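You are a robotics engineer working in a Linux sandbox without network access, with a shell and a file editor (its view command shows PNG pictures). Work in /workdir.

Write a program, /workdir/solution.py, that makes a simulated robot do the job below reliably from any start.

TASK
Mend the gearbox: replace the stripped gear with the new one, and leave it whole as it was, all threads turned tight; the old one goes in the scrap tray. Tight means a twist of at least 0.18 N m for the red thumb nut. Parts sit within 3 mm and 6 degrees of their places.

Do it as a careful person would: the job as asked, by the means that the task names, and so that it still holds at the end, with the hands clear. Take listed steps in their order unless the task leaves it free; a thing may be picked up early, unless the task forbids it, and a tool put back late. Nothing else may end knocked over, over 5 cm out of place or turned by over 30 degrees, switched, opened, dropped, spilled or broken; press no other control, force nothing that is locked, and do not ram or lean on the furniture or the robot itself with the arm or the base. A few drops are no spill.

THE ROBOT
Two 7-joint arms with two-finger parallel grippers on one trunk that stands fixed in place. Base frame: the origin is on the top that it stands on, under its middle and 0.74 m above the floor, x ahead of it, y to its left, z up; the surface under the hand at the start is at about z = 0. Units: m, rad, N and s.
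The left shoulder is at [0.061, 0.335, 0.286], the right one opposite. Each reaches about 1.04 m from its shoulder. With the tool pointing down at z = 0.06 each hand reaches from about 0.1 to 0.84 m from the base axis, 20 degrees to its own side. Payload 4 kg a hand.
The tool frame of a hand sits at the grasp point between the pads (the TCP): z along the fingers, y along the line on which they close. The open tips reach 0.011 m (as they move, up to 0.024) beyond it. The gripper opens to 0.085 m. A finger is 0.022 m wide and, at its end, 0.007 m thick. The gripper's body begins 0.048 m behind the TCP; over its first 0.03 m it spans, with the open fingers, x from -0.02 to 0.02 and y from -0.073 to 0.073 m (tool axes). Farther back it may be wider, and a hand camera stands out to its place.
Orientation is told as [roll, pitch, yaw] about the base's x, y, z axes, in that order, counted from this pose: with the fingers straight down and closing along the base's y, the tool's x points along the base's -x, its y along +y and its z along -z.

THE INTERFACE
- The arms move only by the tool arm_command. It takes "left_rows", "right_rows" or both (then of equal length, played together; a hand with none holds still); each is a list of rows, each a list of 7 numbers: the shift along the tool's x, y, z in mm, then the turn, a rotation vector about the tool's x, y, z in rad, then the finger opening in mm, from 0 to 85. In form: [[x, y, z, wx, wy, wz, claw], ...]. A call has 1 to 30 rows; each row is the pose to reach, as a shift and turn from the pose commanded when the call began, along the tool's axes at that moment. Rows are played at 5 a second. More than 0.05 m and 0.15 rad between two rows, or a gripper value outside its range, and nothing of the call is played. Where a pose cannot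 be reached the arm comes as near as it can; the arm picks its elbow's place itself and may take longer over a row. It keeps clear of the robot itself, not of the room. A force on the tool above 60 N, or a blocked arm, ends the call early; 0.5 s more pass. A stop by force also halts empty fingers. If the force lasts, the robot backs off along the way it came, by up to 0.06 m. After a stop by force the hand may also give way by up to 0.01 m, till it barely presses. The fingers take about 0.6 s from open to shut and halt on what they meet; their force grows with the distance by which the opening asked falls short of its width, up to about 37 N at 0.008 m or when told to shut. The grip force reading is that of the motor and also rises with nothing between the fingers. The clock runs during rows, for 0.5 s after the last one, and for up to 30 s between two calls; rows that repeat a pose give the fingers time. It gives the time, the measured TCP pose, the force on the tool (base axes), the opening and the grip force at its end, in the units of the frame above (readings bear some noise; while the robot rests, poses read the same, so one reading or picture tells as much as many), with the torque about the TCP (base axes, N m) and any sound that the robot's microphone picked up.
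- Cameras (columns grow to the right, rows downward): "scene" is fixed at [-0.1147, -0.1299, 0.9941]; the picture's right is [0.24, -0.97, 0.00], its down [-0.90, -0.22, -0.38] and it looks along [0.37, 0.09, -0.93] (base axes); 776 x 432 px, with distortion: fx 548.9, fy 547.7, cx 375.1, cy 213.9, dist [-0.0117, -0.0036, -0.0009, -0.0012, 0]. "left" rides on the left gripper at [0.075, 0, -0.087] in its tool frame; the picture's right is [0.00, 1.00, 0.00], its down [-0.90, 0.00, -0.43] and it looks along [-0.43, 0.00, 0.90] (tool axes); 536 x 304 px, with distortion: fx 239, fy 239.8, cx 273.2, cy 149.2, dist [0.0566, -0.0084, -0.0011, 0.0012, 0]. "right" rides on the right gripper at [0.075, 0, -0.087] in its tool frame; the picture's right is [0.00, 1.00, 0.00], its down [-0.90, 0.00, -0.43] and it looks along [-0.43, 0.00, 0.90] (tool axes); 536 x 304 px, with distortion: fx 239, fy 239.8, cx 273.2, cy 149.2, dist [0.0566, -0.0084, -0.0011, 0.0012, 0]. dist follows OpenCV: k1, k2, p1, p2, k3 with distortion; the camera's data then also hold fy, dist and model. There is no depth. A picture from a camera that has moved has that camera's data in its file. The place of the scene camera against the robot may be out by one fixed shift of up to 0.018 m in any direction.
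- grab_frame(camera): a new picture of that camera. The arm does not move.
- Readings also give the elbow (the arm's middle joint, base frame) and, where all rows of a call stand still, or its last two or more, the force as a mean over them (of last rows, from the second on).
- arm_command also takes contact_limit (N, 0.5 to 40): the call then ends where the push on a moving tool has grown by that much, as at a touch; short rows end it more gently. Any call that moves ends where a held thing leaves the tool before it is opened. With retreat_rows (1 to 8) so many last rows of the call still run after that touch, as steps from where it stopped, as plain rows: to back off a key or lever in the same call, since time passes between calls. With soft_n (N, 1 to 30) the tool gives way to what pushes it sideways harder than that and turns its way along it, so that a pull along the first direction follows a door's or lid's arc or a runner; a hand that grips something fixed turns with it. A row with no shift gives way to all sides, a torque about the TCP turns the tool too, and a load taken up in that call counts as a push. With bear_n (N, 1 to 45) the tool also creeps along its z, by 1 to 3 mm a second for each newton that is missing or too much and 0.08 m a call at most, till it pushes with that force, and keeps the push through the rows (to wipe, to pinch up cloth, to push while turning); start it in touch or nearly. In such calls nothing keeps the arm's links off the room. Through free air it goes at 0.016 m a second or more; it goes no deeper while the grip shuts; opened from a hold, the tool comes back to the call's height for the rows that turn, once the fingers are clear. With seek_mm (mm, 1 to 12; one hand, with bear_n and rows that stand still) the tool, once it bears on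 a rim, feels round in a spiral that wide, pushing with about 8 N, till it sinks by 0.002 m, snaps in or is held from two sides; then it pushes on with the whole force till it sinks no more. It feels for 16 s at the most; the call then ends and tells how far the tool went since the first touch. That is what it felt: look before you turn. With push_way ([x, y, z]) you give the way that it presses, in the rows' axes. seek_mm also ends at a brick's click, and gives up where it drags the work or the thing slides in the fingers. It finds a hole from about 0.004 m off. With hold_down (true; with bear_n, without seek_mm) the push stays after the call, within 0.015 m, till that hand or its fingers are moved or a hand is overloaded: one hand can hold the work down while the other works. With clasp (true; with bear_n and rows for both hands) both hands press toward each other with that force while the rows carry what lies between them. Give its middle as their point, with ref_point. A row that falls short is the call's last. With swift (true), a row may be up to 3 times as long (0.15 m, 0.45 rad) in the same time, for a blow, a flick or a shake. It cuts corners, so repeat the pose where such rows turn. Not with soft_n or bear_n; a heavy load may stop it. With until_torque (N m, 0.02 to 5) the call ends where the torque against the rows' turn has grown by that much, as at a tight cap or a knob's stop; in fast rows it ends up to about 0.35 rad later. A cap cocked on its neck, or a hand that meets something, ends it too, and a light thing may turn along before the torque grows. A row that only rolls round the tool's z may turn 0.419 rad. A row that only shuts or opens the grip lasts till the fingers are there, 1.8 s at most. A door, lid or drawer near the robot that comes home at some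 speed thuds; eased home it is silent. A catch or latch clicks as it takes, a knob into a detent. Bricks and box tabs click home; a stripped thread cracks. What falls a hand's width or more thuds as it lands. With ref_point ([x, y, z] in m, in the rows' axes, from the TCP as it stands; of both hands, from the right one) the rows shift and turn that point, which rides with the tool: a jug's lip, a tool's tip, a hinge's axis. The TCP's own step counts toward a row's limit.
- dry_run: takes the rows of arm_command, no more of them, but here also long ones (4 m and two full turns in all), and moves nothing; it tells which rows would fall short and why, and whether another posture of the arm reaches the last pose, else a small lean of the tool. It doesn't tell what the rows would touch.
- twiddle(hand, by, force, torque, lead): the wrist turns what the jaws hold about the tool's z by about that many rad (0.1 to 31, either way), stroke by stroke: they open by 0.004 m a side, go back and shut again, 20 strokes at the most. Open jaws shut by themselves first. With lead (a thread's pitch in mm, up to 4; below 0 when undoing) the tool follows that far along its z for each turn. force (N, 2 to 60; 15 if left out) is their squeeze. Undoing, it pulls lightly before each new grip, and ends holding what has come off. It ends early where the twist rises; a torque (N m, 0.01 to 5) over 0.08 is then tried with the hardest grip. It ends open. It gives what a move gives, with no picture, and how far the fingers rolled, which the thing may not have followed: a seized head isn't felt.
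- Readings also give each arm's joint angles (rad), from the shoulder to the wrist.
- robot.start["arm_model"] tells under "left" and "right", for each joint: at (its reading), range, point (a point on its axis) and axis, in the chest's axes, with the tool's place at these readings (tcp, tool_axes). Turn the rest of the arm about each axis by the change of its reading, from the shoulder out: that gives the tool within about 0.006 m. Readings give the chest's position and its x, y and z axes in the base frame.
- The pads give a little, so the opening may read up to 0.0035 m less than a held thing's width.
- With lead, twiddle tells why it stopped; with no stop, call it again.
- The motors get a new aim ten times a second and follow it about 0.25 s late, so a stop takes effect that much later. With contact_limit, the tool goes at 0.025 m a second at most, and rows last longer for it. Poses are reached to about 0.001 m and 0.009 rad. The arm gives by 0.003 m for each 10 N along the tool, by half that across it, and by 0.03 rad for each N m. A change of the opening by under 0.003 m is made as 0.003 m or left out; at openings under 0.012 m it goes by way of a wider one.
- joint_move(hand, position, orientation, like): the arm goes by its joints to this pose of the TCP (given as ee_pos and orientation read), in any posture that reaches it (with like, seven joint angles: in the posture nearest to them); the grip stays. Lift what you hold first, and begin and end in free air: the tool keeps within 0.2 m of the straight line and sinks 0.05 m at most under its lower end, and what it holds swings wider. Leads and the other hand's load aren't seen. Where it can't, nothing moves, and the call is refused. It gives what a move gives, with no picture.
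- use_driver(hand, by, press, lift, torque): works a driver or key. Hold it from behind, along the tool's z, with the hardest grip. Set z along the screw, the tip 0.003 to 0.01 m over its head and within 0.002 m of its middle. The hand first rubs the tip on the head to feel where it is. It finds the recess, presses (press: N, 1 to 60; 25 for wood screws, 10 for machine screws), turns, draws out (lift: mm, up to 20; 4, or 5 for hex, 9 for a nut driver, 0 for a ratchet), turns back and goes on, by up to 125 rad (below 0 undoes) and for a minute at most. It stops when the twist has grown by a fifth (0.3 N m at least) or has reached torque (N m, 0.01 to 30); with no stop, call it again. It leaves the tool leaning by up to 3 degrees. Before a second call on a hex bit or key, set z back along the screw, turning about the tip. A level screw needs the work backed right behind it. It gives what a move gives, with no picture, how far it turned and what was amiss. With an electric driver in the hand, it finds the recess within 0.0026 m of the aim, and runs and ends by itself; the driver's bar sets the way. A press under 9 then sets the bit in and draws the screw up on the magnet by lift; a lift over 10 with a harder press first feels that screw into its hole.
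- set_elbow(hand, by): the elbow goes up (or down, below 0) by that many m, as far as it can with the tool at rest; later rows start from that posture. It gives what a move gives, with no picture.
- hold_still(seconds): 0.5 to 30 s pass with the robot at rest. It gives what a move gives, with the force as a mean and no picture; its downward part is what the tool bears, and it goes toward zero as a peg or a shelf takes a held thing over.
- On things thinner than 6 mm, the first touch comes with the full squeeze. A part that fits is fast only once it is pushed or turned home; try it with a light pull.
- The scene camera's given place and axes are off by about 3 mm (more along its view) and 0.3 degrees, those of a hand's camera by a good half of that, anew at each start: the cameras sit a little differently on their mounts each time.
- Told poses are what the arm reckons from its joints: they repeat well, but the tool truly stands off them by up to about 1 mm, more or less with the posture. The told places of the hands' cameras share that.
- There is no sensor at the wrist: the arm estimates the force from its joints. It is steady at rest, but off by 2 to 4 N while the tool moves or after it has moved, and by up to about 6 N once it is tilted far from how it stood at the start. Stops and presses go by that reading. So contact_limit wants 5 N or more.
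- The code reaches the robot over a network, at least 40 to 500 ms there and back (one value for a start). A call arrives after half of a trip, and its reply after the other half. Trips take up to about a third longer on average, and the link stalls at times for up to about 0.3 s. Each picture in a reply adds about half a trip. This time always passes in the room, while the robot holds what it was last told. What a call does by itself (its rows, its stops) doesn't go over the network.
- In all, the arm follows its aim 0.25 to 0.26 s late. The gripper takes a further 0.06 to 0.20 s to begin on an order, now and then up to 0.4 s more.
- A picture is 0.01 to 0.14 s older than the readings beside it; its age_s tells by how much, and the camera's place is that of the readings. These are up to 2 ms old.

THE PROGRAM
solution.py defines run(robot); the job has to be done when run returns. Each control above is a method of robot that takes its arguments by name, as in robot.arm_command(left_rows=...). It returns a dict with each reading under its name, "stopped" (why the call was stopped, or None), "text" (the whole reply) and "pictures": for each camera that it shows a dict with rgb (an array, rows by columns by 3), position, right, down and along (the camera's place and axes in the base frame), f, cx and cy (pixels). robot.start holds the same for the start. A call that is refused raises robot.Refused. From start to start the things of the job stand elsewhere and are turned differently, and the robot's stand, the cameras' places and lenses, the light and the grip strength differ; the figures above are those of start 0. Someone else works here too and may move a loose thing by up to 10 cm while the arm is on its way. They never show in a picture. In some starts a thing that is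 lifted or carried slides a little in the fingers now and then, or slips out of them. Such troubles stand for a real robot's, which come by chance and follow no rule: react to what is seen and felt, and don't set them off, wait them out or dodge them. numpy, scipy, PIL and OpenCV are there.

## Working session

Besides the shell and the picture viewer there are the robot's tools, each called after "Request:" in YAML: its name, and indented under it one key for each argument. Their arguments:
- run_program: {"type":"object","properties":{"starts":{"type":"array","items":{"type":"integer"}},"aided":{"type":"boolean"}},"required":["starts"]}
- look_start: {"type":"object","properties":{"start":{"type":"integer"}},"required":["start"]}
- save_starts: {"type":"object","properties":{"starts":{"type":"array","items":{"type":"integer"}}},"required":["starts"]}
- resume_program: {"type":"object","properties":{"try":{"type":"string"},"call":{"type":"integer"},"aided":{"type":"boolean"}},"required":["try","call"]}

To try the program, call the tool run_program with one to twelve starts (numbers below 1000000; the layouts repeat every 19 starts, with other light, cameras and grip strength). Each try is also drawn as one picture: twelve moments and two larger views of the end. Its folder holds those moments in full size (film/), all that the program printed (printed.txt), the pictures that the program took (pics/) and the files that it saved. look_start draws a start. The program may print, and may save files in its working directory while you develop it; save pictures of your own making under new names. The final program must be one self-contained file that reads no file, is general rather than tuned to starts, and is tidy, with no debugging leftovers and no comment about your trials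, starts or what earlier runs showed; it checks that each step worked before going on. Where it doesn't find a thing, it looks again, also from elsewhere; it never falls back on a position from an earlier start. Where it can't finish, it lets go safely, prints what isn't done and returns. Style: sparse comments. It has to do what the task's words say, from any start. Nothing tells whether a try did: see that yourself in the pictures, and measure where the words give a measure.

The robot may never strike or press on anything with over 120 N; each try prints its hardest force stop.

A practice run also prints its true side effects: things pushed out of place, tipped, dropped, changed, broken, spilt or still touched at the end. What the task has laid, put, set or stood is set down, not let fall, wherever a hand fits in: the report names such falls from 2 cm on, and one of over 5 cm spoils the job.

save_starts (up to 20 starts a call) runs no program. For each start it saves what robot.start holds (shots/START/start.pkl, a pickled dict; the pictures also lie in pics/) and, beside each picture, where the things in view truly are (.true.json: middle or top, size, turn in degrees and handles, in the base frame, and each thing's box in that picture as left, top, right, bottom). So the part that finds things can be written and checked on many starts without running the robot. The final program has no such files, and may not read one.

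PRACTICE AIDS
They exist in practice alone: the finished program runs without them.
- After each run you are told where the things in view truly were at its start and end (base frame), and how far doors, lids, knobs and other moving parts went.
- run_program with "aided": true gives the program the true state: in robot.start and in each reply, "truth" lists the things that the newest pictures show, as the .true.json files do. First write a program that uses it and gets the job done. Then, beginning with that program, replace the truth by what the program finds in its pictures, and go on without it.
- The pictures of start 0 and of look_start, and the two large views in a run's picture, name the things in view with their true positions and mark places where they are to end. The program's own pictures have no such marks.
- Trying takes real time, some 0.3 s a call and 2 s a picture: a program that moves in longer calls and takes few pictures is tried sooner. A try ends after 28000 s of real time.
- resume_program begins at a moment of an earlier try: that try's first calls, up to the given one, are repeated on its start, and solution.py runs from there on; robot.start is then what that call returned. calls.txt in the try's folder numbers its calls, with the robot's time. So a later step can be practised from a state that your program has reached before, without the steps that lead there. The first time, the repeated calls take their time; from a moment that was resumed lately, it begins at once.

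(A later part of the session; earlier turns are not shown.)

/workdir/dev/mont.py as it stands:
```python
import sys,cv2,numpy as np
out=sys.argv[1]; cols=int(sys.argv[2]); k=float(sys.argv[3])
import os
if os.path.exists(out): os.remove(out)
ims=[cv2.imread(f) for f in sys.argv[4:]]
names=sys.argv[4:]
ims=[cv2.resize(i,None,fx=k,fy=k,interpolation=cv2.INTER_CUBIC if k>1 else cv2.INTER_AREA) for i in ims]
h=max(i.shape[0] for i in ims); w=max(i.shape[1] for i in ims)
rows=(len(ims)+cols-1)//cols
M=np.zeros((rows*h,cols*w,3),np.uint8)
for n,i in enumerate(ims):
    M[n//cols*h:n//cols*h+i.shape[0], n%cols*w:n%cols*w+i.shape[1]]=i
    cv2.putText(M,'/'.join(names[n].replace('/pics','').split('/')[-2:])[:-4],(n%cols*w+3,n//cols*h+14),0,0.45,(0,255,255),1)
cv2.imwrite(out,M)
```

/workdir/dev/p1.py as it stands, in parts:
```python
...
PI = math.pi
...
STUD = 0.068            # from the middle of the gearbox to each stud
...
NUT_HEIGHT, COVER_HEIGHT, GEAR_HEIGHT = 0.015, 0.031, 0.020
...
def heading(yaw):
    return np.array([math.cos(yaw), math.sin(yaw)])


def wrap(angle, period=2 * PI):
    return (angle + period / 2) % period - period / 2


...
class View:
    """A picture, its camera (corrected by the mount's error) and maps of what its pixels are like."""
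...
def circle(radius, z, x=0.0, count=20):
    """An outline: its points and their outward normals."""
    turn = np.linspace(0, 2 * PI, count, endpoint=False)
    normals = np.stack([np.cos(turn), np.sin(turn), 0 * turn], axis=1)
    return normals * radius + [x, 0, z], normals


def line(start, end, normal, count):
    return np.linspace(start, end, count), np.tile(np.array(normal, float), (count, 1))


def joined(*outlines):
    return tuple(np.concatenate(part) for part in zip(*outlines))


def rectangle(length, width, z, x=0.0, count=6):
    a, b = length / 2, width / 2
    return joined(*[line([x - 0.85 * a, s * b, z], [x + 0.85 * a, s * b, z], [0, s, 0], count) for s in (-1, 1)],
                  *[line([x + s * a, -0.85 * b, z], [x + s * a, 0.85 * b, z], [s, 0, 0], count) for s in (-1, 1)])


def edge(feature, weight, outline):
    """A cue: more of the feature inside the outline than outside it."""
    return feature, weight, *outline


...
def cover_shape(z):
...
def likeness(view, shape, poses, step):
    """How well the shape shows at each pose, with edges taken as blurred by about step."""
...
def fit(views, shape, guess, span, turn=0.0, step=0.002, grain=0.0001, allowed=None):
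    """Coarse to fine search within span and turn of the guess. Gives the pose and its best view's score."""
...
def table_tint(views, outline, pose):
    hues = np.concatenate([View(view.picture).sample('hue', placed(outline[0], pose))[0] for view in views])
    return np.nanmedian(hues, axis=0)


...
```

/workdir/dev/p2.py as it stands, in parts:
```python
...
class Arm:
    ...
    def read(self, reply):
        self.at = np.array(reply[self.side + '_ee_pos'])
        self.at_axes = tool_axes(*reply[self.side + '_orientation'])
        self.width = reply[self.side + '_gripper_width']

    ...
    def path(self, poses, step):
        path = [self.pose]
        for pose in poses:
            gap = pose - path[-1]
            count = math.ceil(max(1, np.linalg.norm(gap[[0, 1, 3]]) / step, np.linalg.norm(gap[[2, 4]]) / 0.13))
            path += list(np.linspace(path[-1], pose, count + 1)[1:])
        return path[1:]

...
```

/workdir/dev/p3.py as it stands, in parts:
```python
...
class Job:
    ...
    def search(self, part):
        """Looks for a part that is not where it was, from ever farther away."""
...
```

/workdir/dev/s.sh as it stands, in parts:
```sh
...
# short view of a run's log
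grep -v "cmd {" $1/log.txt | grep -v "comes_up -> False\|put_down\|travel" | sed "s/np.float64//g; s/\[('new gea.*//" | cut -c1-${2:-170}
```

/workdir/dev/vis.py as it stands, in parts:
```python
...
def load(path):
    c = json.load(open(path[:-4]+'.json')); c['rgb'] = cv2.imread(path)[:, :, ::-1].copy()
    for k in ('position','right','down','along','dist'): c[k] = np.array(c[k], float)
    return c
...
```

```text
truly, at the end (base frame, m): steel pinion middle [0.14, -0.007, 0.024], turned -77.0 degrees; drive gear middle [0.14, -0.072, 0.024], turned -83.0 degrees; new gear middle [0.14, -0.034, 0.024], turned 136.0 degrees; gearbox cover middle [0.277, 0.171, 0.016], turned -16.0 degrees; red thumb nut middle [0.145, -0.174, 0.008], turned -92.0 degrees; red thumb nut middle [0.145, -0.22, 0.008], turned -86.0 degrees; stripped gear middle [-0.002, -0.157, 0.014], turned -129.0 degrees; scrap tray top [-0.003, -0.153, 0.004], turned -128.0 degrees; leaflet middle [0.304, -0.137, 0.133], turned -88.0 degrees; red card box lid middle [0.24, -0.655, 0.002], turned to -0.0 degrees (shut 90.0, open 0.0); red card box right lid wing middle [0.242, -0.752, 0.002], turned to 0.0 degrees (shut 90.0, open 0.0); leaflet middle [0.474, -0.655, 0.133], turned -90.0 degrees; red card box back wall middle [0.163, -0.655, 0.002], turned to -0.0 degrees (shut 90.0, open 0.0); red card box right back ear middle [0.162, -0.762, 0.002], turned to 0.0 degrees (shut 90.0, open 0.0); red card box lid flap middle [0.312, -0.655, 0.002], turned to 0.0 degrees (shut 90.0, open 0.0); red card box left lid wing middle [0.242, -0.558, 0.002], turned to 0.0 degrees (shut 90.0, open 0.0)
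truly, parts that move: red card box lid turns from 90 (shut) to 0 (open) degrees: -0 at the start, -0 to -0 on the way, -0 at the end; red card box back wall turns from 90 (shut) to 0 (open) degrees: -0 at the start, -0 to -0 on the way, -0 at the end; red card box lid flap turns from 90 (shut) to 0 (open) degrees: 0 at the start, 0 to 0 on the way, 0 at the end; red card box left lid wing turns from 90 (shut) to 0 (open) degrees: 0 at the start, 0 to 0 on the way, 0 at the end; red card box left back ear turns from 90 (shut) to 0 (open) degrees: 0 at the start, 0 to 0 on the way, 0 at the end; red card box left side turns from 90 (shut) to 0 (open) degrees: 0 at the start, 0 to 0 on the way, 0 at the end; red card box left front ear turns from 90 (shut) to 0 (open) degrees: -0 at the start, -0 to -0 on the way, -0 at the end; red card box right lid wing turns from 90 (shut) to 0 (open) degrees: 0 at the start, 0 to 0 on the way, 0 at the end
the cover has slid in the fingers; trying again
the cover has slid in the fingers; trying again
the cover has slid in the fingers; trying again
the cover has slid in the fingers; trying again
the cover has slid in the fingers; trying again
the cover has slid in the fingers; trying again
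the cover has slid in the fingers; trying again
the cover has slid in the fingers; trying again
the cover has slid in the fingers; trying again
the cover has slid in the fingers; trying again
the cover has slid in the fingers; trying again
the cover has slid in the fingers; trying again
Stopped: the cover keeps going wrong. Not done: putting the cover on, tightening the nuts.
elbow y max 0.4241 cpu 46

start 13: the program ran to its end; ended at 781 s after 408 calls; force stops 0; side effects: none; picture: runs/021_start13/film.png
truly, at the start (base frame, m): steel pinion middle [0.19, -0.057, 0.024], turned -77.0 degrees; drive gear middle [0.19, -0.122, 0.024], turned -84.0 degrees; new gear middle [0.265, 0.064, 0.01], turned 101.0 degrees; gearbox cover middle [0.19, -0.095, 0.028], turned -90.0 degrees; red thumb nut middle [0.19, -0.027, 0.05], turned -90.0 degrees; red thumb nut middle [0.19, -0.163, 0.05], turned -90.0 degrees; stripped gear middle [0.19, -0.084, 0.024], turned -90.0 degrees; scrap tray top [0.207, -0.293, 0.004], turned -29.0 degrees; leaflet middle [0.524, -0.705, 0.133], turned -90.0 degrees; red card box lid flap middle [0.362, -0.705, 0.002], turned to 0.0 degrees (shut 90.0, open 0.0); red card box left lid wing middle [0.292, -0.608, 0.002], turned to 0.0 degrees (shut 90.0, open 0.0); leaflet middle [0.451, -0.179, 0.133], turned -103.0 degrees; red card box lid middle [0.29, -0.705, 0.002], turned to -0.0 degrees (shut 90.0, open 0.0); red card box left back ear middle [0.212, -0.598, 0.002], turned to 0.0 degrees (shut 90.0, open 0.0); gear pack middle [0.207, -0.49, 0.01], turned 7.0 degrees; red card box right lid wing middle [0.292, -0.802, 0.002], turned to 0.0 degrees (shut 90.0, open 0.0)
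truly, at the end (base frame, m): steel pinion middle [0.19, -0.057, 0.024], turned -88.0 degrees; drive gear middle [0.19, -0.122, 0.024], turned -91.0 degrees; new gear middle [0.19, -0.085, 0.024], turned 68.0 degrees; gearbox cover middle [0.191, -0.096, 0.028], turned -90.0 degrees; red thumb nut middle [0.19, -0.027, 0.051], turned -46.0 degrees; red thumb nut middle [0.19, -0.163, 0.05], turned -77.0 degrees; stripped gear middle [0.207, -0.295, 0.014], turned -77.0 degrees; scrap tray top [0.207, -0.293, 0.004], turned -29.0 degrees; red card box back wall middle [0.213, -0.705, 0.002], turned to -0.0 degrees (shut 90.0, open 0.0); red card box lid middle [0.29, -0.705, 0.002], turned to -0.0 degrees (shut 90.0, open 0.0); red card box middle [0.131, -0.705, 0.002], turned -90.0 degrees; leaflet middle [0.451, -0.179, 0.133], turned -103.0 degrees; red card box left back ear middle [0.212, -0.598, 0.002], turned to 0.0 degrees (shut 90.0, open 0.0); red card box right back ear middle [0.212, -0.812, 0.002], turned to 0.0 degrees (shut 90.0, open 0.0); red card box left lid wing middle [0.292, -0.608, 0.002], turned to 0.0 degrees (shut 90.0, open 0.0); red card box right lid wing middle [0.292, -0.802, 0.002], turned to 0.0 degrees (shut 90.0, open 0.0)
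truly, parts that move: red card box lid flap turns from 90 (shut) to 0 (open) degrees: 0 at the start, 0 to 0 on the way, 0 at the end; red card box left lid wing turns from 90 (shut) to 0 (open) degrees: 0 at the start, 0 to 0 on the way, 0 at the end; red card box lid turns from 90 (shut) to 0 (open) degrees: -0 at the start, -0 to -0 on the way, -0 at the end; red card box left back ear turns from 90 (shut) to 0 (open) degrees: 0 at the start, 0 to 0 on the way, 0 at the end; red card box right lid wing turns from 90 (shut) to 0 (open) degrees: 0 at the start, 0 to 0 on the way, 0 at the end; red card box back wall turns from 90 (shut) to 0 (open) degrees: -0 at the start, -0 to -0 on the way, -0 at the end; red card box right side turns from 90 (shut) to 0 (open) degrees: 0 at the start, 0 to 0 on the way, 0 at the end; red card box left front ear turns from 90 (shut) to 0 (open) degrees: -0 at the start, -0 to -0 on the way, -0 at the end
The gearbox is mended.
elbow y max 0.3421 cpu 23

start 15: the program ran to its end; ended at 1017 s after 427 calls; force stops 0; side effects: none; picture: runs/021_start15/film.png
truly, at the start (base frame, m): steel pinion middle [0.19, -0.057, 0.024], turned -77.0 degrees; drive gear middle [0.19, -0.122, 0.024], turned -84.0 degrees; new gear middle [0.288, -0.162, 0.01], turned -158.0 degrees; gearbox cover middle [0.19, -0.095, 0.028], turned -90.0 degrees; red thumb nut middle [0.19, -0.027, 0.05], turned -90.0 degrees; red thumb nut middle [0.19, -0.163, 0.05], turned -90.0 degrees; stripped gear middle [0.19, -0.084, 0.024], turned -90.0 degrees; scrap tray top [0.206, -0.267, 0.004], turned -173.0 degrees; leaflet middle [0.437, -0.129, 0.133], turned -94.0 degrees; leaflet middle [0.524, -0.705, 0.133],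 turned -90.0 degrees; red card box lid flap middle [0.362, -0.705, 0.002], turned to 0.0 degrees (shut 90.0, open 0.0); red card box left lid wing middle [0.292, -0.608, 0.002], turned to 0.0 degrees (shut 90.0, open 0.0); red card box lid middle [0.29, -0.705, 0.002], turned to -0.0 degrees (shut 90.0, open 0.0); red card box left back ear middle [0.212, -0.598, 0.002], turned to 0.0 degrees (shut 90.0, open 0.0); gear pack middle [0.207, -0.49, 0.01], turned 7.0 degrees; red card box right lid wing middle [0.292, -0.802, 0.002], turned to 0.0 degrees (shut 90.0, open 0.0)
truly, at the end (base frame, m): steel pinion middle [0.19, -0.057, 0.024], turned -68.0 degrees; drive gear middle [0.19, -0.123, 0.024], turned -80.0 degrees; new gear middle [0.19, -0.085, 0.024], turned -108.0 degrees; gearbox cover middle [0.19, -0.096, 0.027], turned -90.0 degrees; red thumb nut middle [0.19, -0.027, 0.05], turned -45.0 degrees; red thumb nut middle [0.19, -0.163, 0.05], turned -77.0 degrees; stripped gear middle [0.207, -0.271, 0.014], turned -76.0 degrees; scrap tray top [0.206, -0.267, 0.004], turned -173.0 degrees; leaflet middle [0.437, -0.129, 0.133], turned -94.0 degrees; red card box back wall middle [0.213, -0.705, 0.002], turned to -0.0 degrees (shut 90.0, open 0.0); red card box lid middle [0.29, -0.705, 0.002], turned to -0.0 degrees (shut 90.0, open 0.0); red card box middle [0.13, -0.705, 0.002], turned -90.0 degrees; red card box left back ear middle [0.212, -0.598, 0.002], turned to 0.0 degrees (shut 90.0, open 0.0); red card box right back ear middle [0.212, -0.812, 0.002], turned to 0.0 degrees (shut 90.0, open 0.0); red card box left lid wing middle [0.292, -0.608, 0.002], turned to 0.0 degrees (shut 90.0, open 0.0); red card box right lid wing middle [0.292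, -0.802, 0.002], turned to 0.0 degrees (shut 90.0, open 0.0)
truly, parts that move: red card box lid flap turns from 90 (shut) to 0 (open) degrees: 0 at the start, 0 to 0 on the way, 0 at the end; red card box left lid wing turns from 90 (shut) to 0 (open) degrees: 0 at the start, 0 to 0 on the way, 0 at the end; red card box lid turns from 90 (shut) to 0 (open) degrees: -0 at the start, -0 to -0 on the way, -0 at the end; red card box left back ear turns from 90 (shut) to 0 (open) degrees: 0 at the start, 0 to 0 on the way, 0 at the end; red card box right lid wing turns from 90 (shut) to 0 (open) degrees: 0 at the start, 0 to 0 on the way, 0 at the end; red card box back wall turns from 90 (shut) to 0 (open) degrees: -0 at the start, -0 to -0 on the way, -0 at the end; red card box left side turns from 90 (shut) to 0 (open) degrees: 0 at the start, 0 to 0 on the way, 0 at the end; red card box right back ear turns from 90 (shut) to 0 (open) degrees: 0 at the start, 0 to 0 on the way, 0 at the end
The gearbox is mended.
elbow y max 0.343 cpu 23

start 16: the program ran to its end; ended at 771 s after 408 calls; force stops 0; side effects: none; picture: runs/021_start16/film.png
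truly, at the start (base frame, m): steel pinion middle [0.19, -0.057, 0.024], turned -77.0 degrees; drive gear middle [0.19, -0.122, 0.024], turned -84.0 degrees; new gear middle [0.158, 0.066, 0.01], turned -160.0 degrees; gearbox cover middle [0.19, -0.095, 0.028], turned -90.0 degrees; red thumb nut middle [0.19, -0.027, 0.05], turned -90.0 degrees; red thumb nut middle [0.19, -0.163, 0.05], turned -90.0 degrees; stripped gear middle [0.19, -0.084, 0.024], turned -90.0 degrees; scrap tray top [0.196, -0.304, 0.004], turned -100.0 degrees; leaflet middle [0.433, -0.069, 0.133], turned -108.0 degrees; leaflet middle [0.524, -0.705, 0.133], turned -90.0 degrees; red card box left lid wing middle [0.292, -0.608, 0.002], turned to 0.0 degrees (shut 90.0, open 0.0); red card box lid flap middle [0.362, -0.705, 0.002], turned to 0.0 degrees (shut 90.0, open 0.0); red card box lid middle [0.29, -0.705, 0.002], turned to -0.0 degrees (shut 90.0, open 0.0); red card box back wall middle [0.213, -0.705, 0.002], turned to -0.0 degrees (shut 90.0, open 0.0); red card box left side middle [0.131, -0.598, 0.002], turned to 0.0 degrees (shut 90.0, open 0.0); scrap tray middle [0.196, -0.304, 0.011], turned -100.0 degrees
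truly, at the end (base frame, m): steel pinion middle [0.19, -0.057, 0.024], turned -83.0 degrees; drive gear middle [0.19, -0.122, 0.024], turned -86.0 degrees; new gear middle [0.19, -0.084, 0.024], turned 172.0 degrees; gearbox cover middle [0.19, -0.096, 0.027], turned -90.0 degrees; red thumb nut middle [0.19, -0.027, 0.05], turned -56.0 degrees; red thumb nut middle [0.19, -0.163, 0.05], turned -73.0 degrees; stripped gear middle [0.2, -0.307, 0.014], turned -78.0 degrees; scrap tray top [0.196, -0.304, 0.004], turned -100.0 degrees; leaflet middle [0.433, -0.069, 0.133], turned -108.0 degrees; red card box back wall middle [0.213, -0.705, 0.002], turned to -0.0 degrees (shut 90.0, open 0.0); red card box lid middle [0.29, -0.705, 0.002], turned to -0.0 degrees (shut 90.0, open 0.0); red card box middle [0.131, -0.705, 0.002], turned -90.0 degrees; red card box left back ear middle [0.212, -0.598, 0.002], turned to 0.0 degrees (shut 90.0, open 0.0); red card box right back ear middle [0.212, -0.812, 0.002], turned to 0.0 degrees (shut 90.0, open 0.0); red card box left lid wing middle [0.292, -0.608, 0.002], turned to 0.0 degrees (shut 90.0, open 0.0); red card box right lid wing middle [0.292, -0.802, 0.002], turned to 0.0 degrees (shut 90.0, open 0.0)
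truly, parts that move: red card box left lid wing turns from 90 (shut) to 0 (open) degrees: 0 at the start, 0 to 0 on the way, 0 at the end; red card box lid flap turns from 90 (shut) to 0 (open) degrees: 0 at the start, 0 to 0 on the way, 0 at the end; red card box lid turns from 90 (shut) to 0 (open) degrees: -0 at the start, -0 to -0 on the way, -0 at the end; red card box back wall turns from 90 (shut) to 0 (open) degrees: -0 at the start, -0 to -0 on the way, -0 at the end; red card box left side turns from 90 (shut) to 0 (open) degrees: 0 at the start, 0 to 0 on the way, 0 at the end; red card box right back ear turns from 90 (shut) to 0 (open) degrees: 0 at the start, 0 to 0 on the way, 0 at the end; red card box right lid wing turns from 90 (shut) to 0 (open) degrees: 0 at the start, 0 to 0 on the way, 0 at the end; red card box left front ear turns from 90 (shut) to 0 (open) degrees: -0 at the start, -0 to -0 on the way, -0 at the end
The gearbox is mended.
elbow y max 0.3409 cpu 22

start 17: the program ran to its end; ended at 939 s after 414 calls; force stops 0; side effects: none; picture: runs/021_start17/film.png
truly, at the start (base frame, m): steel pinion middle [0.19, -0.057, 0.024], turned -77.0 degrees; drive gear middle [0.19, -0.122, 0.024], turned -84.0 degrees; new gear middle [0.11, -0.024, 0.01], turned 153.0 degrees; gearbox cover middle [0.19, -0.095, 0.028], turned -90.0 degrees; red thumb nut middle [0.19, -0.027, 0.05], turned -90.0 degrees; red thumb nut middle [0.19, -0.163, 0.05], turned -90.0 degrees; stripped gear middle [0.19, -0.084, 0.024], turned -90.0 degrees; scrap tray top [0.172, -0.277, 0.004], turned -84.0 degrees; leaflet middle [0.445, -0.079, 0.133], turned -108.0 degrees; leaflet middle [0.524, -0.705, 0.133], turned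 -90.0 degrees; red card box left lid wing middle [0.292, -0.608, 0.002], turned to 0.0 degrees (shut 90.0, open 0.0); red card box lid flap middle [0.362, -0.705, 0.002], turned to 0.0 degrees (shut 90.0, open 0.0); red card box left back ear middle [0.212, -0.598, 0.002], turned to 0.0 degrees (shut 90.0, open 0.0); red card box lid middle [0.29, -0.705, 0.002], turned to -0.0 degrees (shut 90.0, open 0.0); scrap tray middle [0.172, -0.277, 0.011], turned -84.0 degrees; red card box back wall middle [0.213, -0.705, 0.002], turned to -0.0 degrees (shut 90.0, open 0.0)
truly, at the end (base frame, m): steel pinion middle [0.19, -0.057, 0.024], turned -76.0 degrees; drive gear middle [0.19, -0.122, 0.024], turned -82.0 degrees; new gear middle [0.19, -0.085, 0.024], turned 85.0 degrees; gearbox cover middle [0.19, -0.095, 0.027], turned -90.0 degrees; red thumb nut middle [0.19, -0.027, 0.05], turned -57.0 degrees; red thumb nut middle [0.19, -0.163, 0.05], turned -76.0 degrees; stripped gear middle [0.173, -0.278, 0.014], turned -27.0 degrees; scrap tray top [0.172, -0.277, 0.004], turned -84.0 degrees; leaflet middle [0.445, -0.079, 0.133], turned -108.0 degrees; red card box back wall middle [0.213, -0.705, 0.002], turned to -0.0 degrees (shut 90.0, open 0.0); red card box lid middle [0.29, -0.705, 0.002], turned to -0.0 degrees (shut 90.0, open 0.0); red card box middle [0.131, -0.705, 0.002], turned -90.0 degrees; red card box left back ear middle [0.212, -0.598, 0.002], turned to 0.0 degrees (shut 90.0, open 0.0); red card box right back ear middle [0.212, -0.812, 0.002], turned to 0.0 degrees (shut 90.0, open 0.0); red card box left lid wing middle [0.292, -0.608, 0.002], turned to 0.0 degrees (shut 90.0, open 0.0); red card box right lid wing middle [0.292, -0.802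, 0.002], turned to 0.0 degrees (shut 90.0, open 0.0)
truly, parts that move: red card box left lid wing turns from 90 (shut) to 0 (open) degrees: 0 at the start, 0 to 0 on the way, 0 at the end; red card box lid flap turns from 90 (shut) to 0 (open) degrees: 0 at the start, 0 to 0 on the way, 0 at the end; red card box left back ear turns from 90 (shut) to 0 (open) degrees: 0 at the start, 0 to 0 on the way, 0 at the end; red card box lid turns from 90 (shut) to 0 (open) degrees: -0 at the start, -0 to -0 on the way, -0 at the end; red card box back wall turns from 90 (shut) to 0 (open) degrees: -0 at the start, -0 to -0 on the way, -0 at the end; red card box right lid wing turns from 90 (shut) to 0 (open) degrees: 0 at the start, 0 to 0 on the way, 0 at the end; red card box left side turns from 90 (shut) to 0 (open) degrees: 0 at the start, 0 to 0 on the way, 0 at the end; red card box left front ear turns from 90 (shut) to 0 (open) degrees: -0 at the start, -0 to -0 on the way, -0 at the end
The gearbox is mended.
elbow y max 0.342 cpu 21

start 18: the program ran to its end; ended at 909 s after 429 calls; force stops 0; side effects: none; picture: runs/021_start18/film.png
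truly, at the start (base frame, m): steel pinion middle [0.19, -0.007, 0.024], turned -77.0 degrees; drive gear middle [0.19, -0.072, 0.024], turned -84.0 degrees; new gear middle [0.131, 0.112, 0.01], turned 9.0 degrees; gearbox cover middle [0.19, -0.045, 0.028], turned -90.0 degrees; red thumb nut middle [0.19, 0.023, 0.05], turned -90.0 degrees; red thumb nut middle [0.19, -0.113, 0.05], turned -90.0 degrees; stripped gear middle [0.19, -0.034, 0.024], turned -90.0 degrees; scrap tray top [0.07, -0.139, 0.004], turned -61.0 degrees; leaflet middle [0.438, -0.115, 0.133], turned -80.0 degrees
truly, at the end (base frame, m): steel pinion middle [0.19, -0.007, 0.024], turned -77.0 degrees; drive gear middle [0.19, -0.072, 0.024], turned -84.0 degrees; new gear middle [0.19, -0.034, 0.024], turned -6.0 degrees; gearbox cover middle [0.19, -0.045, 0.027], turned -90.0 degrees; red thumb nut middle [0.19, 0.023, 0.05], turned -46.0 degrees; red thumb nut middle [0.19, -0.113, 0.05], turned -74.0 degrees; stripped gear middle [0.07, -0.139, 0.014], turned -89.0 degrees; scrap tray top [0.07, -0.139, 0.004], turned -61.0 degrees; leaflet middle [0.438, -0.115, 0.133], turned -80.0 degrees; red card box back wall middle [0.213, -0.655, 0.002], turned to -0.0 degrees (shut 90.0, open 0.0); red card box right back ear middle [0.212, -0.762, 0.002], turned to 0.0 degrees (shut 90.0, open 0.0); red card box lid middle [0.29, -0.655, 0.002], turned to -0.0 degrees (shut 90.0, open 0.0); red card box right lid wing middle [0.292, -0.752, 0.002], turned to 0.0 degrees (shut 90.0, open 0.0); red card box middle [0.131, -0.655, 0.002], turned -90.0 degrees; red card box right side middle [0.131, -0.762, 0.002], turned to 0.0 degrees (shut 90.0, open 0.0); red card box lid flap middle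 [0.362, -0.655, 0.002], turned to 0.0 degrees (shut 90.0, open 0.0)
truly, parts that move: red card box back wall turns from 90 (shut) to 0 (open) degrees: -0 at the start, -0 to -0 on the way, -0 at the end; red card box right back ear turns from 90 (shut) to 0 (open) degrees: 0 at the start, 0 to 0 on the way, 0 at the end; red card box lid turns from 90 (shut) to 0 (open) degrees: -0 at the start, -0 to -0 on the way, -0 at the end; red card box right lid wing turns from 90 (shut) to 0 (open) degrees: 0 at the start, 0 to 0 on the way, 0 at the end; red card box right side turns from 90 (shut) to 0 (open) degrees: 0 at the start, 0 to 0 on the way, 0 at the end; red card box lid flap turns from 90 (shut) to 0 (open) degrees: 0 at the start, 0 to 0 on the way, 0 at the end; red card box left back ear turns from 90 (shut) to 0 (open) degrees: 0 at the start, 0 to 0 on the way, 0 at the end; red card box left side turns from 90 (shut) to 0 (open) degrees: 0 at the start, 0 to 0 on the way, 0 at the end
The gearbox is mended.
elbow y max 0.349 cpu 44
```

```bash
cd /workdir; cat > dev/c.sh <<'E'
#!/bin/bash
# part-related lines: c.sh run pattern
grep -v "comes_up\|travel\|put_down\|until_torque" $1/log.txt | python3 -c "
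import sys,re
key=sys.argv[1]
for l in sys.stdin:
    l=l.replace('np.float64','').replace('stopped in row','STOP').rstrip()
    l=re.sub(r\"\('(?!%s)[a-z ]+', [^)]*\),? ?\"%key,'',l)
    l=re.sub(r'\(left hand\).*','',l); l=re.sub(r' cpu [0-9.]+','',l)
    print(l[:190])
" "$2" | awk -F'[][ ]' -v a=$3 -v b=$4 '$2>=a && $2<=b'
E
chmod +x dev/c.sh; for s in 4 6 11 12; do echo == $s; dev/c.sh runs/021_start$s gearbox 0 999 | grep "fit dark z 0.0[39]\|RECOVER\|pick cover" | head -7; done
```

```text
== 4
[170 414] pick cover -> None (array([ 0.1899, -0.0452,  1.5718,  0.0423,  0.    ]), 0.0548)
[231 528]   fit dark z 0.0310 [ 0.2819 -0.0484  2.1568] score 0.19 moved [-13.1   6.6] []
[238 540]   fit dark z 0.0310 [ 0.2947 -0.0613  2.3441] score 1.20 moved [ 94.7 -31.3] [('gearbox', [-0.3, -1.3], 0.016, -45.0, 0)]
[241 567]   fit dark z 0.0310 [ 0.2982 -0.0634  2.3506] score 0.68 moved [ 3.6 -2.1] [('gearbox', [3.2, -3.4], 0.016, -45.0, 0)]
[244 574] pick cover None -> None (array([ 0.2984, -0.0634,  2.3497,  0.0305,  0.    ]), 0.0548)
[248 581]   fit dark z 0.0935 [ 0.1897 -0.04    1.574 ] score 0.91 moved [0.2 5.6] [('gearbox', [-0.3, -0.0], 0.078, -90.0, 0)]
[250 581] RECOVER cover w 0.0548 [ 0.1895 -0.0456  0.093 ] scene [('gearbox', [0.19, -0.04, 0.078], -90.0, 0), ] hand []
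== 6
[170 365] pick cover -> None (array([ 0.1893, -0.0948,  1.5709,  0.0425,  0.    ]), 0.0548)
[221 448]   fit dark z 0.0310 [0.2797 0.0203 1.827 ] score 0.96 moved [-0.3  0.3] [('gearbox', [-0.3, 0.3], 0.016, -75.0, 0)]
[224 454] pick cover None -> None (array([0.2796, 0.0202, 1.8274, 0.0306, 0.    ]), 0.0548)
[228 461]   fit dark z 0.0930 [ 0.1935 -0.1011  1.569 ] score 0.20 moved [ 4.  -6.1] [('gearbox', [3.5, -6.1], 0.063, -90.0, 0)]
[234 485] RECOVER cover w 0.0552 [ 0.1903 -0.0957  0.0559] scene [('gearbox', [0.19, -0.095, 0.028], -90.0, 0), ] hand []
[242 497] RECOVER cover w 0.0548 [0.2663 0.0346 0.0443] scene [('gearbox', [0.266, 0.035, 0.016], -60.0, 0), ] hand []
[250 507] RECOVER cover w 0.0548 [0.1447 0.065  0.044 ] scene [('gearbox', [0.144, 0.065, 0.016], -15.0, 0), ] hand []
== 11
[172 335] pick cover -> None (array([ 0.1401, -0.0632,  1.5707,  0.0425,  0.    ]), 0.0547)
[234 446]   fit dark z 0.0310 [0.3251 0.1701 2.6217] score 0.94 moved [0.1 0.1] [('gearbox', [0.1, 0.1], 0.016, -30.0, 0)]
[237 451] pick cover None -> None (array([0.325 , 0.17  , 2.622 , 0.0305, 0.    ]), 0.0553)
[242 462]   fit dark z 0.0928 [ 0.1441 -0.0529  1.574 ] score 0.21 moved [ 4.3 -7.2] [('gearbox', [4.1, -6.9], 0.063, -90.0, 0)]
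[248 484] RECOVER cover w 0.0553 [ 0.1403 -0.0438  0.056 ] scene [('gearbox', [0.14, -0.045, 0.028], -91.0, 0), ] hand []
[257 500] RECOVER cover w 0.0547 [0.2654 0.1543 0.044 ] scene [('gearbox', [0.266, 0.154, 0.016], -15.0, 0), ] hand []
[264 507] RECOVER cover w 0.0547 [0.3547 0.1698 0.0438] scene [('gearbox', [0.355, 0.169, 0.016], -45.0, 0), ] hand []
== 12
[172 356] pick cover -> None (array([ 0.14  , -0.0624,  1.5692,  0.0427,  0.    ]), 0.0553)
[246 484]   fit dark z 0.0310 [0.2848 0.17   3.1472] score 0.78 moved [4.8 0. ] [('gearbox', [4.8, 0.0], 0.016, 0.0, 0)]
[249 488] pick cover None -> None (array([0.2848, 0.1699, 3.1477, 0.0305, 0.    ]), 0.0547)
[254 500]   fit dark z 0.0932 [ 0.1398 -0.0392  1.575 ] score 0.88 moved [-0.4  4.9] [('gearbox', [-0.2, 0.8], 0.078, -90.0, 0)]
[256 500] RECOVER cover w 0.0547 [ 0.1402 -0.0441  0.0927] scene [('gearbox', [0.14, -0.04, 0.078], -90.0, 0), ] hand []
[267 521]   fit dark z 0.0310 [0.2813 0.1693 2.8742] score 0.78 moved [ 1.3 -0.7] [('gearbox', [5.3, -1.7], 0.016, -15.0, 0)]
[270 527] pick cover None -> None (array([0.2812, 0.1695, 2.8747, 0.0302, 0.    ]), 0.0547)
```

```bash
cd /workdir && dev/c.sh runs/021_start4 gearbox 170 232 | grep -i "cover\|gearbox" | head -8; cat > dev/pic.py <<'E'
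import sys,glob,re
# picture file of call number n in a run
def pic(run,n):
    calls=[l.split() for l in open(run+'/calls.txt')]
    g=[int(c[0]) for c in calls if c and c[-1]=='grab_frame']
    fs=sorted([f for f in glob.glob(run+'/pics/*.png') if not f.split('/')[-1].startswith('000')],key=lambda f:int(f.split('/')[-1].split('_')[0]))
    return fs[g.index(n)]
if __name__=='__main__':
    print(' '.join(pic('runs/'+a.split(':')[0],int(a.split(':')[1])) for a in sys.argv[1:]))
E
python3 dev/mont.py pics/t.png 2 1.2 $(python3 dev/pic.py 021_start4:231 021_start4:241 021_start12:246 020_start7:230 021_start6:221 021_start6:228)
```

```text
[170 414] pick cover -> None (array([ 0.1899, -0.0452,  1.5718,  0.0423,  0.    ]), 0.0548)
[172 417] free_place cover [ 0.      0.     -0.0305] 0.0 -> [ 0.295  -0.055   1.8326] 
[178 430] let_go [ 0.295  -0.055   1.8326] 0.0 -> None [('gearbox', [0.295, -0.055, 0.016], -75.0, 0), ]
[195 460] let_go [ 0.224  -0.2327  1.852 ] 0.004 -> None [('gearbox', [0.295, -0.055, 0.016], -75.0, 0), ]
[209 489] let_go [0.265  0.065  2.0944] 0.0 -> None [('gearbox', [0.302, -0.018, 0.016], -75.0, 0), ]
[224 517] let_go [(0.1899181808386116), (-0.034489605291973896), 0] 0.014 -> None [('gearbox', [0.295, -0.06, 0.016], -45.0, 0), ]
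```

View /workdir/pics/t.png

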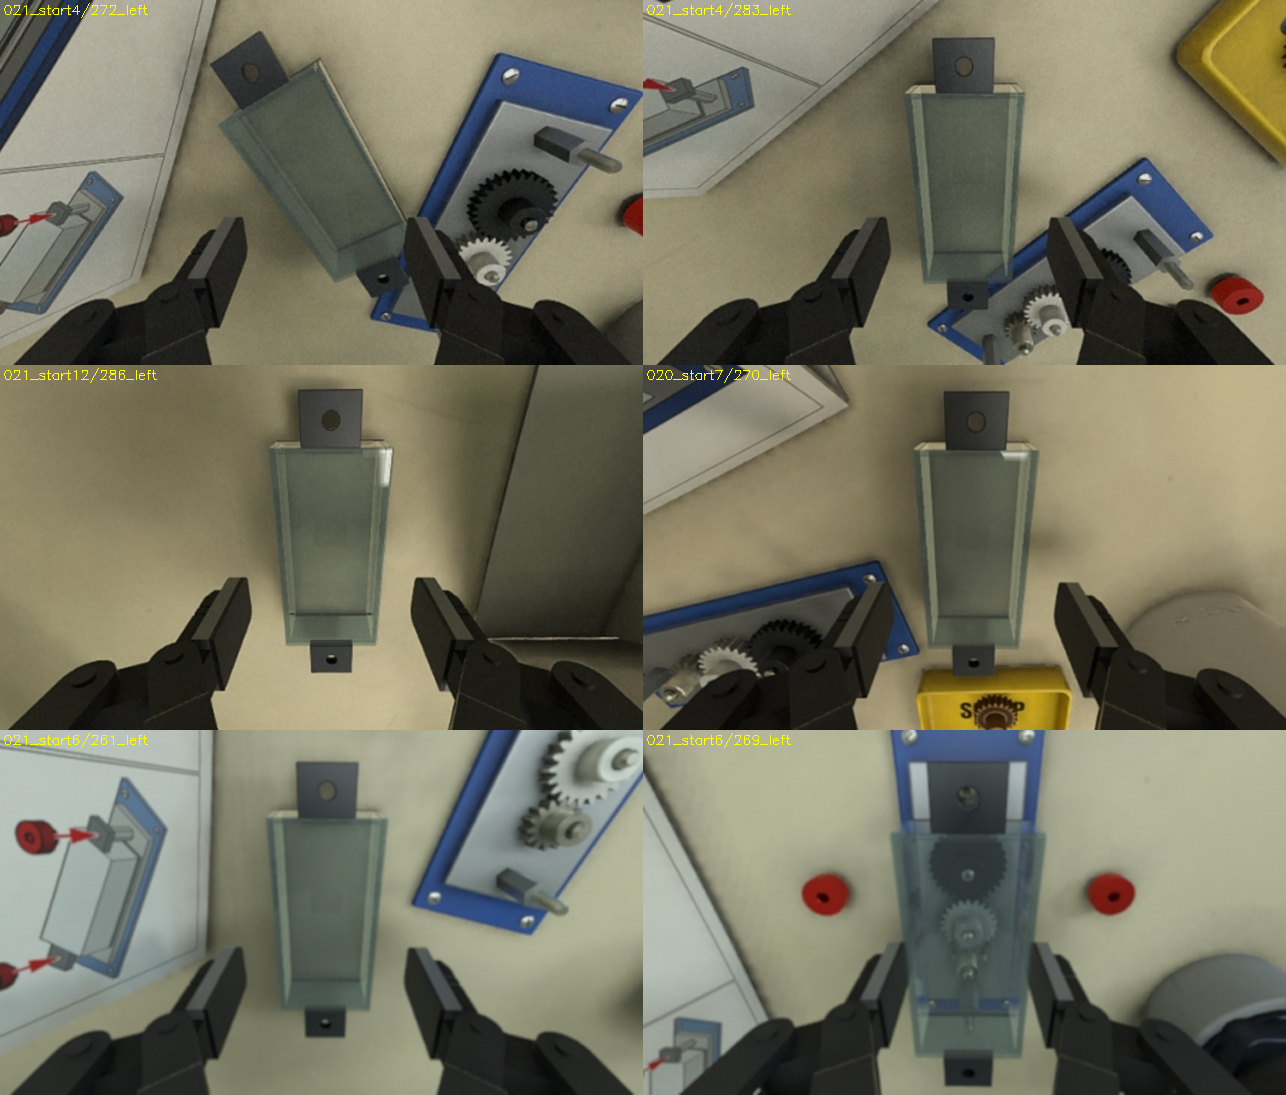

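```bash
cd /workdir && cat > dev/data.py <<'E'
import sys,glob,re; sys.path.insert(0,'dev')
from vis import load
from pic import pic
from p1 import *
np.set_printoptions(suppress=True,precision=2,linewidth=200)
def nums(s): return [float(x) for x in re.findall(r'-?\d+\.?\d*(?:e-?\d+)?',s)]
def context(run):
    log=open(run+'/log.txt').read().split('\n')
    l=[x for x in log if 'measure_gearbox' in x][0]; v=nums(l.split('None')[1]); mount=np.array(v[:6])/1000; box=v[10:13]
    g=[int(l.split()[0]) for l in open(run+'/calls.txt') if l.strip().endswith('grab_frame')]
    tint=table_tint([View(load(pic(run,n))) for n in g[:3]],rectangle(0.23,0.115,0),box)
    return log,mount,tint,box
def fits(run,pattern,name):
    log,mount,tint,box=context(run)
    for l in log:
        if re.search(pattern,l):
            n=int(l[1:].split()[0]); p=np.array(nums(l.split('[')[2].split(']')[0])); z=float(l.split(' z ')[1].split()[0])
            m=re.search(r"\('%s[a-z ]*', (\[[^)]*)\)"%name,l)
            if m:
                t=nums(m.group(1)); yield n,View(load(pic(run,n)),mount,tint),p,z,np.array([p[0]-t[0]/1000,p[1]-t[1]/1000,p[2]+wrap(np.radians(t[3])-p[2],PI)]),t[2]
E
cat > dev/t7.py <<'E'
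from data import *
for run in ('runs/021_start12','runs/020_start7','runs/021_start4','runs/021_start6'):
    n,v,p,z,t,tz=[f for f in fits(run,'fit dark z 0.0310','gearbox') if f[1].eye[2]<0.2][0]
    P=t+np.arange(-0.008,0.0031,0.001)[:,None]*[*heading(t[2]),0]
    for st in (0.002,0.0007):
        print(run,st); [print('  ',likeness(v,[c],P,st)) for c in cover_shape(0)[:3]]
E
python3 dev/t7.py
```

```text
runs/021_start12 0.002
   [0.46 0.46 0.48 0.48 0.49 0.54 0.68 0.8  0.76 0.69 0.58 0.39]
   [-0.03  0.03  0.08  0.1   0.09  0.04 -0.13 -0.25 -0.35 -0.42 -0.35 -0.24]
   [0.45 0.46 0.5  0.5  0.5  0.5  0.5  0.5  0.5  0.5  0.5  0.5 ]
runs/021_start12 0.0007
   [0.32 0.3  0.32 0.32 0.33 0.33 0.39 0.44 0.54 0.39 0.3  0.29]
   [-0.02 -0.    0.07  0.07  0.05 -0.03 -0.1  -0.15 -0.22 -0.22 -0.17 -0.12]
   [0.31 0.3  0.32 0.34 0.34 0.35 0.35 0.34 0.34 0.33 0.33 0.33]
runs/020_start7 0.002
   [0.46 0.47 0.47 0.49 0.46 0.45 0.44 0.51 0.56 0.53 0.53 0.45]
   [-0.1  -0.05 -0.    0.03  0.06  0.07 -0.   -0.11 -0.17 -0.24 -0.27 -0.22]
   [0.45 0.45 0.47 0.5  0.5  0.5  0.5  0.5  0.49 0.49 0.49 0.49]
runs/020_start7 0.0007
   [0.29 0.29 0.28 0.29 0.28 0.28 0.28 0.28 0.3  0.39 0.27 0.24]
   [-0.03 -0.04 -0.02  0.04  0.06  0.02 -0.04 -0.08 -0.1  -0.12 -0.13 -0.12]
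   [0.26 0.26 0.27 0.29 0.29 0.28 0.28 0.29 0.3  0.29 0.29 0.28]
runs/021_start4 0.002
   [0.32 0.35 0.39 0.38 0.37 0.36 0.41 0.52 0.52 0.56 0.55 0.41]
   [-0.07 -0.03 -0.    0.03  0.05  0.03 -0.04 -0.14 -0.21 -0.25 -0.29 -0.26]
   [0.42 0.41 0.44 0.45 0.45 0.45 0.45 0.45 0.45 0.45 0.45 0.45]
runs/021_start4 0.0007
   [0.2  0.22 0.24 0.23 0.23 0.22 0.25 0.26 0.36 0.35 0.26 0.25]
   [-0.02 -0.03  0.01  0.03  0.03  0.01 -0.03 -0.06 -0.12 -0.16 -0.16 -0.13]
   [0.33 0.33 0.34 0.36 0.36 0.36 0.36 0.36 0.36 0.36 0.35 0.35]
runs/021_start6 0.002
   [0.37 0.44 0.51 0.54 0.53 0.55 0.64 0.78 0.84 0.88 0.87 0.74]
   [-0.09 -0.08 -0.07 -0.02  0.05  0.09  0.13  0.15  0.1   0.   -0.08 -0.14]
   [0.45 0.45 0.48 0.5  0.5  0.5  0.5  0.5  0.5  0.5  0.5  0.5 ]
runs/021_start6 0.0007
   [0.21 0.25 0.28 0.28 0.29 0.29 0.32 0.36 0.48 0.47 0.4  0.38]
   [-0.03 -0.05 -0.03 -0.01  0.02  0.05  0.06  0.04  0.01 -0.01 -0.04 -0.06]
   [0.33 0.33 0.34 0.36 0.36 0.36 0.37 0.37 0.37 0.38 0.38 0.37]
```

```bash
cd /workdir && cat > dev/t7.py <<'E'
from data import *
def shape(z,w):
    top = z + COVER_HEIGHT
    ends=joined(*[line([s * 0.079, -0.009, top], [s * 0.079, 0.009, top], [s, 0, 0], 6) for s in (-1,1)])
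    flanks=joined(*[line([s * 0.061, t * 0.013, top], [s * 0.076, t * 0.013, top], [0, t, 0], 5) for t in (-1, 1) for s in (-1,1)])
    ears=joined(ends,ends,flanks)
    holes = joined(*[circle(0.0038, top, s * STUD, 12) for s in (-1, 1)])
    sides = joined(*[line([-0.05, s * 0.0275, top], [0.05, s * 0.0275, top], [0, s, 0], 10) for s in (-1, 1)])
    c=[edge('dark', w[0], ears), edge('table', -w[1], ears), edge('table',w[2],holes), edge('table', -w[3], sides), edge('cool',w[4],ears), edge('cool',-w[5],holes)]
    return [x for x in c if x[1]]
runs=sorted(glob.glob('runs/02[01]_*'))
A=[f for r in runs for f in list(fits(r,'fit dark z 0.0310','gearbox'))[:2] if f[1].eye[2]<0.2]
B=[f for r in runs for f in list(fits(r,'fit dark z 0.09','gearbox'))[:2] if f[5]>0.0765]
print(len(A),len(B))
rng=np.random.default_rng(0)
for w in [(1.2,0,0,0.5,0,0),(0.6,0.4,0.3,0.4,0,0),(0.8,0,0,0.4,1.0,1.0),(0.8,0.3,0,0.4,0,1.0),(0,0.6,0.4,0.4,0,0)]:
    for name,S,span,turn,st in (('table',A,0.02,0.3,0.002),('held',B,0.009,0,0.001)):
        E=[];SC=[]
        for n,v,p,z,t,tz in S:
            g=t+[*rng.uniform(-0.004,0.004,2),0] if turn else np.array([*t[:2],p[2]])
            q,s=fit([v],shape(z-COVER_HEIGHT,w),g,span/2 if turn else span,turn/3,st); e=(q-t)[:2]*1000
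            E.append([e@heading(t[2]),e@heading(t[2]+PI/2)]); SC.append(s)
        print(w,name,'mean',np.mean(E,0),'sd',np.std(E,0),'max',np.abs(E).max(0),'score',np.percentile(SC,[0,50,100]))
E
python3 dev/t7.py
```

```text
21 18
(1.2, 0, 0, 0.5, 0, 0) table mean [0.29 0.01] sd [0.62 0.3 ] max [2.28 0.64] score [0.76 1.01 1.32]
(1.2, 0, 0, 0.5, 0, 0) held mean [0.   0.12] sd [1.02 0.5 ] max [3.33 1.15] score [0.35 0.67 0.81]
(0.6, 0.4, 0.3, 0.4, 0, 0) table mean [0.31 0.03] sd [0.61 0.32] max [1.99 0.65] score [0.8  1.05 1.19]
(0.6, 0.4, 0.3, 0.4, 0, 0) held mean [-0.29  0.1 ] sd [1.33 0.5 ] max [3.44 1.07] score [0.24 0.43 0.51]
(0.8, 0, 0, 0.4, 1.0, 1.0) table mean [0.3  0.02] sd [0.6  0.29] max [2.2  0.66] score [0.7  0.96 1.18]
(0.8, 0, 0, 0.4, 1.0, 1.0) held mean [-2.37  0.12] sd [2.81 0.48] max [7.81 1.07] score [0.2  0.45 0.61]
(0.8, 0.3, 0, 0.4, 0, 1.0) table mean [0.29 0.05] sd [0.59 0.3 ] max [1.99 0.71] score [0.8  1.08 1.27]
(0.8, 0.3, 0, 0.4, 0, 1.0) held mean [0.24 0.11] sd [0.63 0.5 ] max [1.3  1.07] score [0.27 0.53 0.6 ]
(0, 0.6, 0.4, 0.4, 0, 0) table mean [0.34 0.04] sd [0.65 0.36] max [1.96 0.72] score [0.7  0.93 1.02]
(0, 0.6, 0.4, 0.4, 0, 0) held mean [-3.69  0.25] sd [2.55 0.47] max [9.78 1.41] score [0.15 0.23 0.32]
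```

```bash
cd /workdir && python3 - <<'E'
s=open('dev/t7.py').read()
s=s.replace("edge('cool',-w[5],holes)]","edge('cool',-w[5],holes), edge('dark',-w[6],holes)]")
import re
s=re.sub(r"for w in \[.*\]:","for w in [(1.2,0,0,0.5,0,0,0.6),(1.2,0,0,0.5,0,1.0,0.3),(1.0,0.2,0,0.4,0,1.5,0)]:",s)
s=s.replace("np.percentile(SC,[0,50,100]))","np.percentile(SC,[0,50,100]), np.array(E)[:,0].round(1) if w[6]==0 else '')")
open('dev/t7.py','w').write(s)
E
python3 dev/t7.py
```

```text
21 18
(1.2, 0, 0, 0.5, 0, 0, 0.6) table mean [-0.03 -0.02] sd [1.19 0.31] max [4.62 0.69] score [0.61 0.97 1.39] 
(1.2, 0, 0, 0.5, 0, 0, 0.6) held mean [0.08 0.12] sd [0.98 0.5 ] max [3.04 1.15] score [0.4  0.74 0.92] 
(1.2, 0, 0, 0.5, 0, 1.0, 0.3) table mean [0.23 0.01] sd [0.61 0.29] max [2.22 0.67] score [0.79 1.12 1.47] 
(1.2, 0, 0, 0.5, 0, 1.0, 0.3) held mean [0.27 0.12] sd [0.65 0.5 ] max [1.3  1.11] score [0.4  0.73 0.89] 
(1.0, 0.2, 0, 0.4, 0, 1.5, 0) table mean [0.27 0.04] sd [0.61 0.3 ] max [2.13 0.64] score [0.85 1.17 1.41] [ 0.7  0.1  0.   0.8  0.9  0.5  0.1  0.7  0.1  0.2 -0.2 -0.3 -0.4  2.1 -0.4 -0.8  0.4  0.4  0.5  0.6 -0.3]
(1.0, 0.2, 0, 0.4, 0, 1.5, 0) held mean [0.24 0.19] sd [0.63 0.5 ] max [1.3  1.15] score [0.33 0.61 0.71] [ 0.1  0.6  0.8  0.3 -0.8 -0.2  0.7  1.  -0.7 -0.3  1.3  0.1 -0.1  1.2 -0.1  0.3  0.8 -0.7]
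```

```bash
cd /workdir && cat > dev/tight.py <<'E'
import sys,re,glob
for run in sys.argv[1:]:
    out=[]; eng=None
    for l in open(run+'/log.txt'):
        if 'fit red z 0.07' in l:
            m=re.search(r"\('red thu', \[[^\]]*\], [\d.]+, (-?[\d.]+)",l); eng=float(m.group(1)) if m else None; seq=[]; start=None
        if 'start_nut' in l: turned=float(l.split('->')[1].split()[0])
        if 'until_torque' in l:
            yaw=float(l.split(']')[2].split()[0]); seq.append((yaw,'stopped' in l,l.split(': ')[1][:4]))
        if '] tighten' in l:
            stud=[float(x) for x in re.findall(r'-?\d+\.\d+',l.split('->')[0])][:2]
            fin=[(float(m[3]),m[2]) for m in re.findall(r"\('red thu', \[(-?[\d.]+), (-?[\d.]+), ([\d.]+)\], (-?[\d.]+)",l) if abs(float(m[0])-stud[0])+abs(float(m[1])-stud[1])<0.004]
            y0=seq[0][0]+3.0
            st=' '.join(('%.2f'%((y0-y)%6.283))+('S' if s else '') for y,s,_ in seq[10:])
            out.append('past %4s | %s'%(int((eng-fin[0][0]+180)%360-180) if fin and eng is not None else '?',st))
    print(run[-8:], ' || '.join(out))
E
python3 dev/tight.py runs/02[01]_*
```

```text
0_start1 past   11 | 2.79 2.60S 0.23S 0.28S || past   28 | 2.79 2.79 0.42S 0.61S 0.06S
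_start14 past   22 | 2.80 2.79 0.41S 0.53S 0.52S || past   15 | 2.80 2.79 0.25S 0.26S 0.38S
0_start3 past   23 | 2.80 2.79 0.29S 0.27S 0.39S || past   22 | 2.80 2.80 0.19S 0.20S 1.02S
0_start5 past   11 | 2.80 2.78 0.18S 0.21S 0.19S || past   17 | 2.79 2.79 0.15S 0.38S 0.36S
0_start7 past   17 | 2.80 2.58S 0.33S 2.78 0.01S 0.44S 0.44S || past   30 | 2.80 2.79 0.44S 0.50S 1.65S 2.79 0.06S 0.04S 0.03S
0_start8 past    9 | 2.80 2.48S 0.07S 0.09S || past   20 | 2.80 2.79 0.51S 0.01S 0.02S
_start10 past    5 | 2.80 2.71S 0.30S 0.28S || past   23 | 2.80 2.80 0.56S 2.79 2.79 0.08S 0.08S 0.06S
_start11 
_start12 
_start13 past   -3 | 2.81 2.44S 0.10S 0.09S || past   28 | 2.80 2.79 0.51S 2.79 0.02S 0.03S 0.04S
_start15 past    7 | 2.80 2.54S 0.07S 0.08S || past   27 | 2.80 2.79 0.40S 2.78 0.02S 2.78 0.01S 0.55S 2.79 0.03S 0.02S 0.07S
_start16 past    8 | 2.80 2.79 1.92S 0.80S 0.32S || past   18 | 2.81 2.80 0.46S 1.58S 0.02S 0.02S
_start17 past    6 | 2.81 2.77S 0.31S 0.26S || past   22 | 2.80 2.79 0.51S 0.02S 2.78 0.01S 2.17S 0.03S 0.04S
_start18 past    7 | 2.80 2.65S 0.06S 0.23S || past   23 | 2.79 2.79 2.79 2.79 1.12S 0.02S 0.02S
1_start2 past    9 | 2.80 2.79 0.29S 2.80 0.03S 0.04S 0.03S || past   23 | 2.80 2.80 0.97S 2.80 0.01S 1.53S 0.48S 0.01S
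1_start4 past   11 | 2.79 2.76S 0.14S 2.54S 2.79 0.39S 0.02S 6.27S || past   34 | 2.80 2.79 0.54S 0.17S 0.16S
1_start6 past   12 | 2.79 2.78 0.27S 0.32S 1.45S 0.37S 0.36S || past   27 | 2.79 2.79 0.28S 0.30S 1.44S 2.79 0.42S 2.79 0.00S 0.42S 0.01S
1_start9 past    7 | 3.01 2.80 1.04S 0.13S 0.14S || past   23 | 3.00 2.80 0.38S 2.33S 0.24S 0.82S
```

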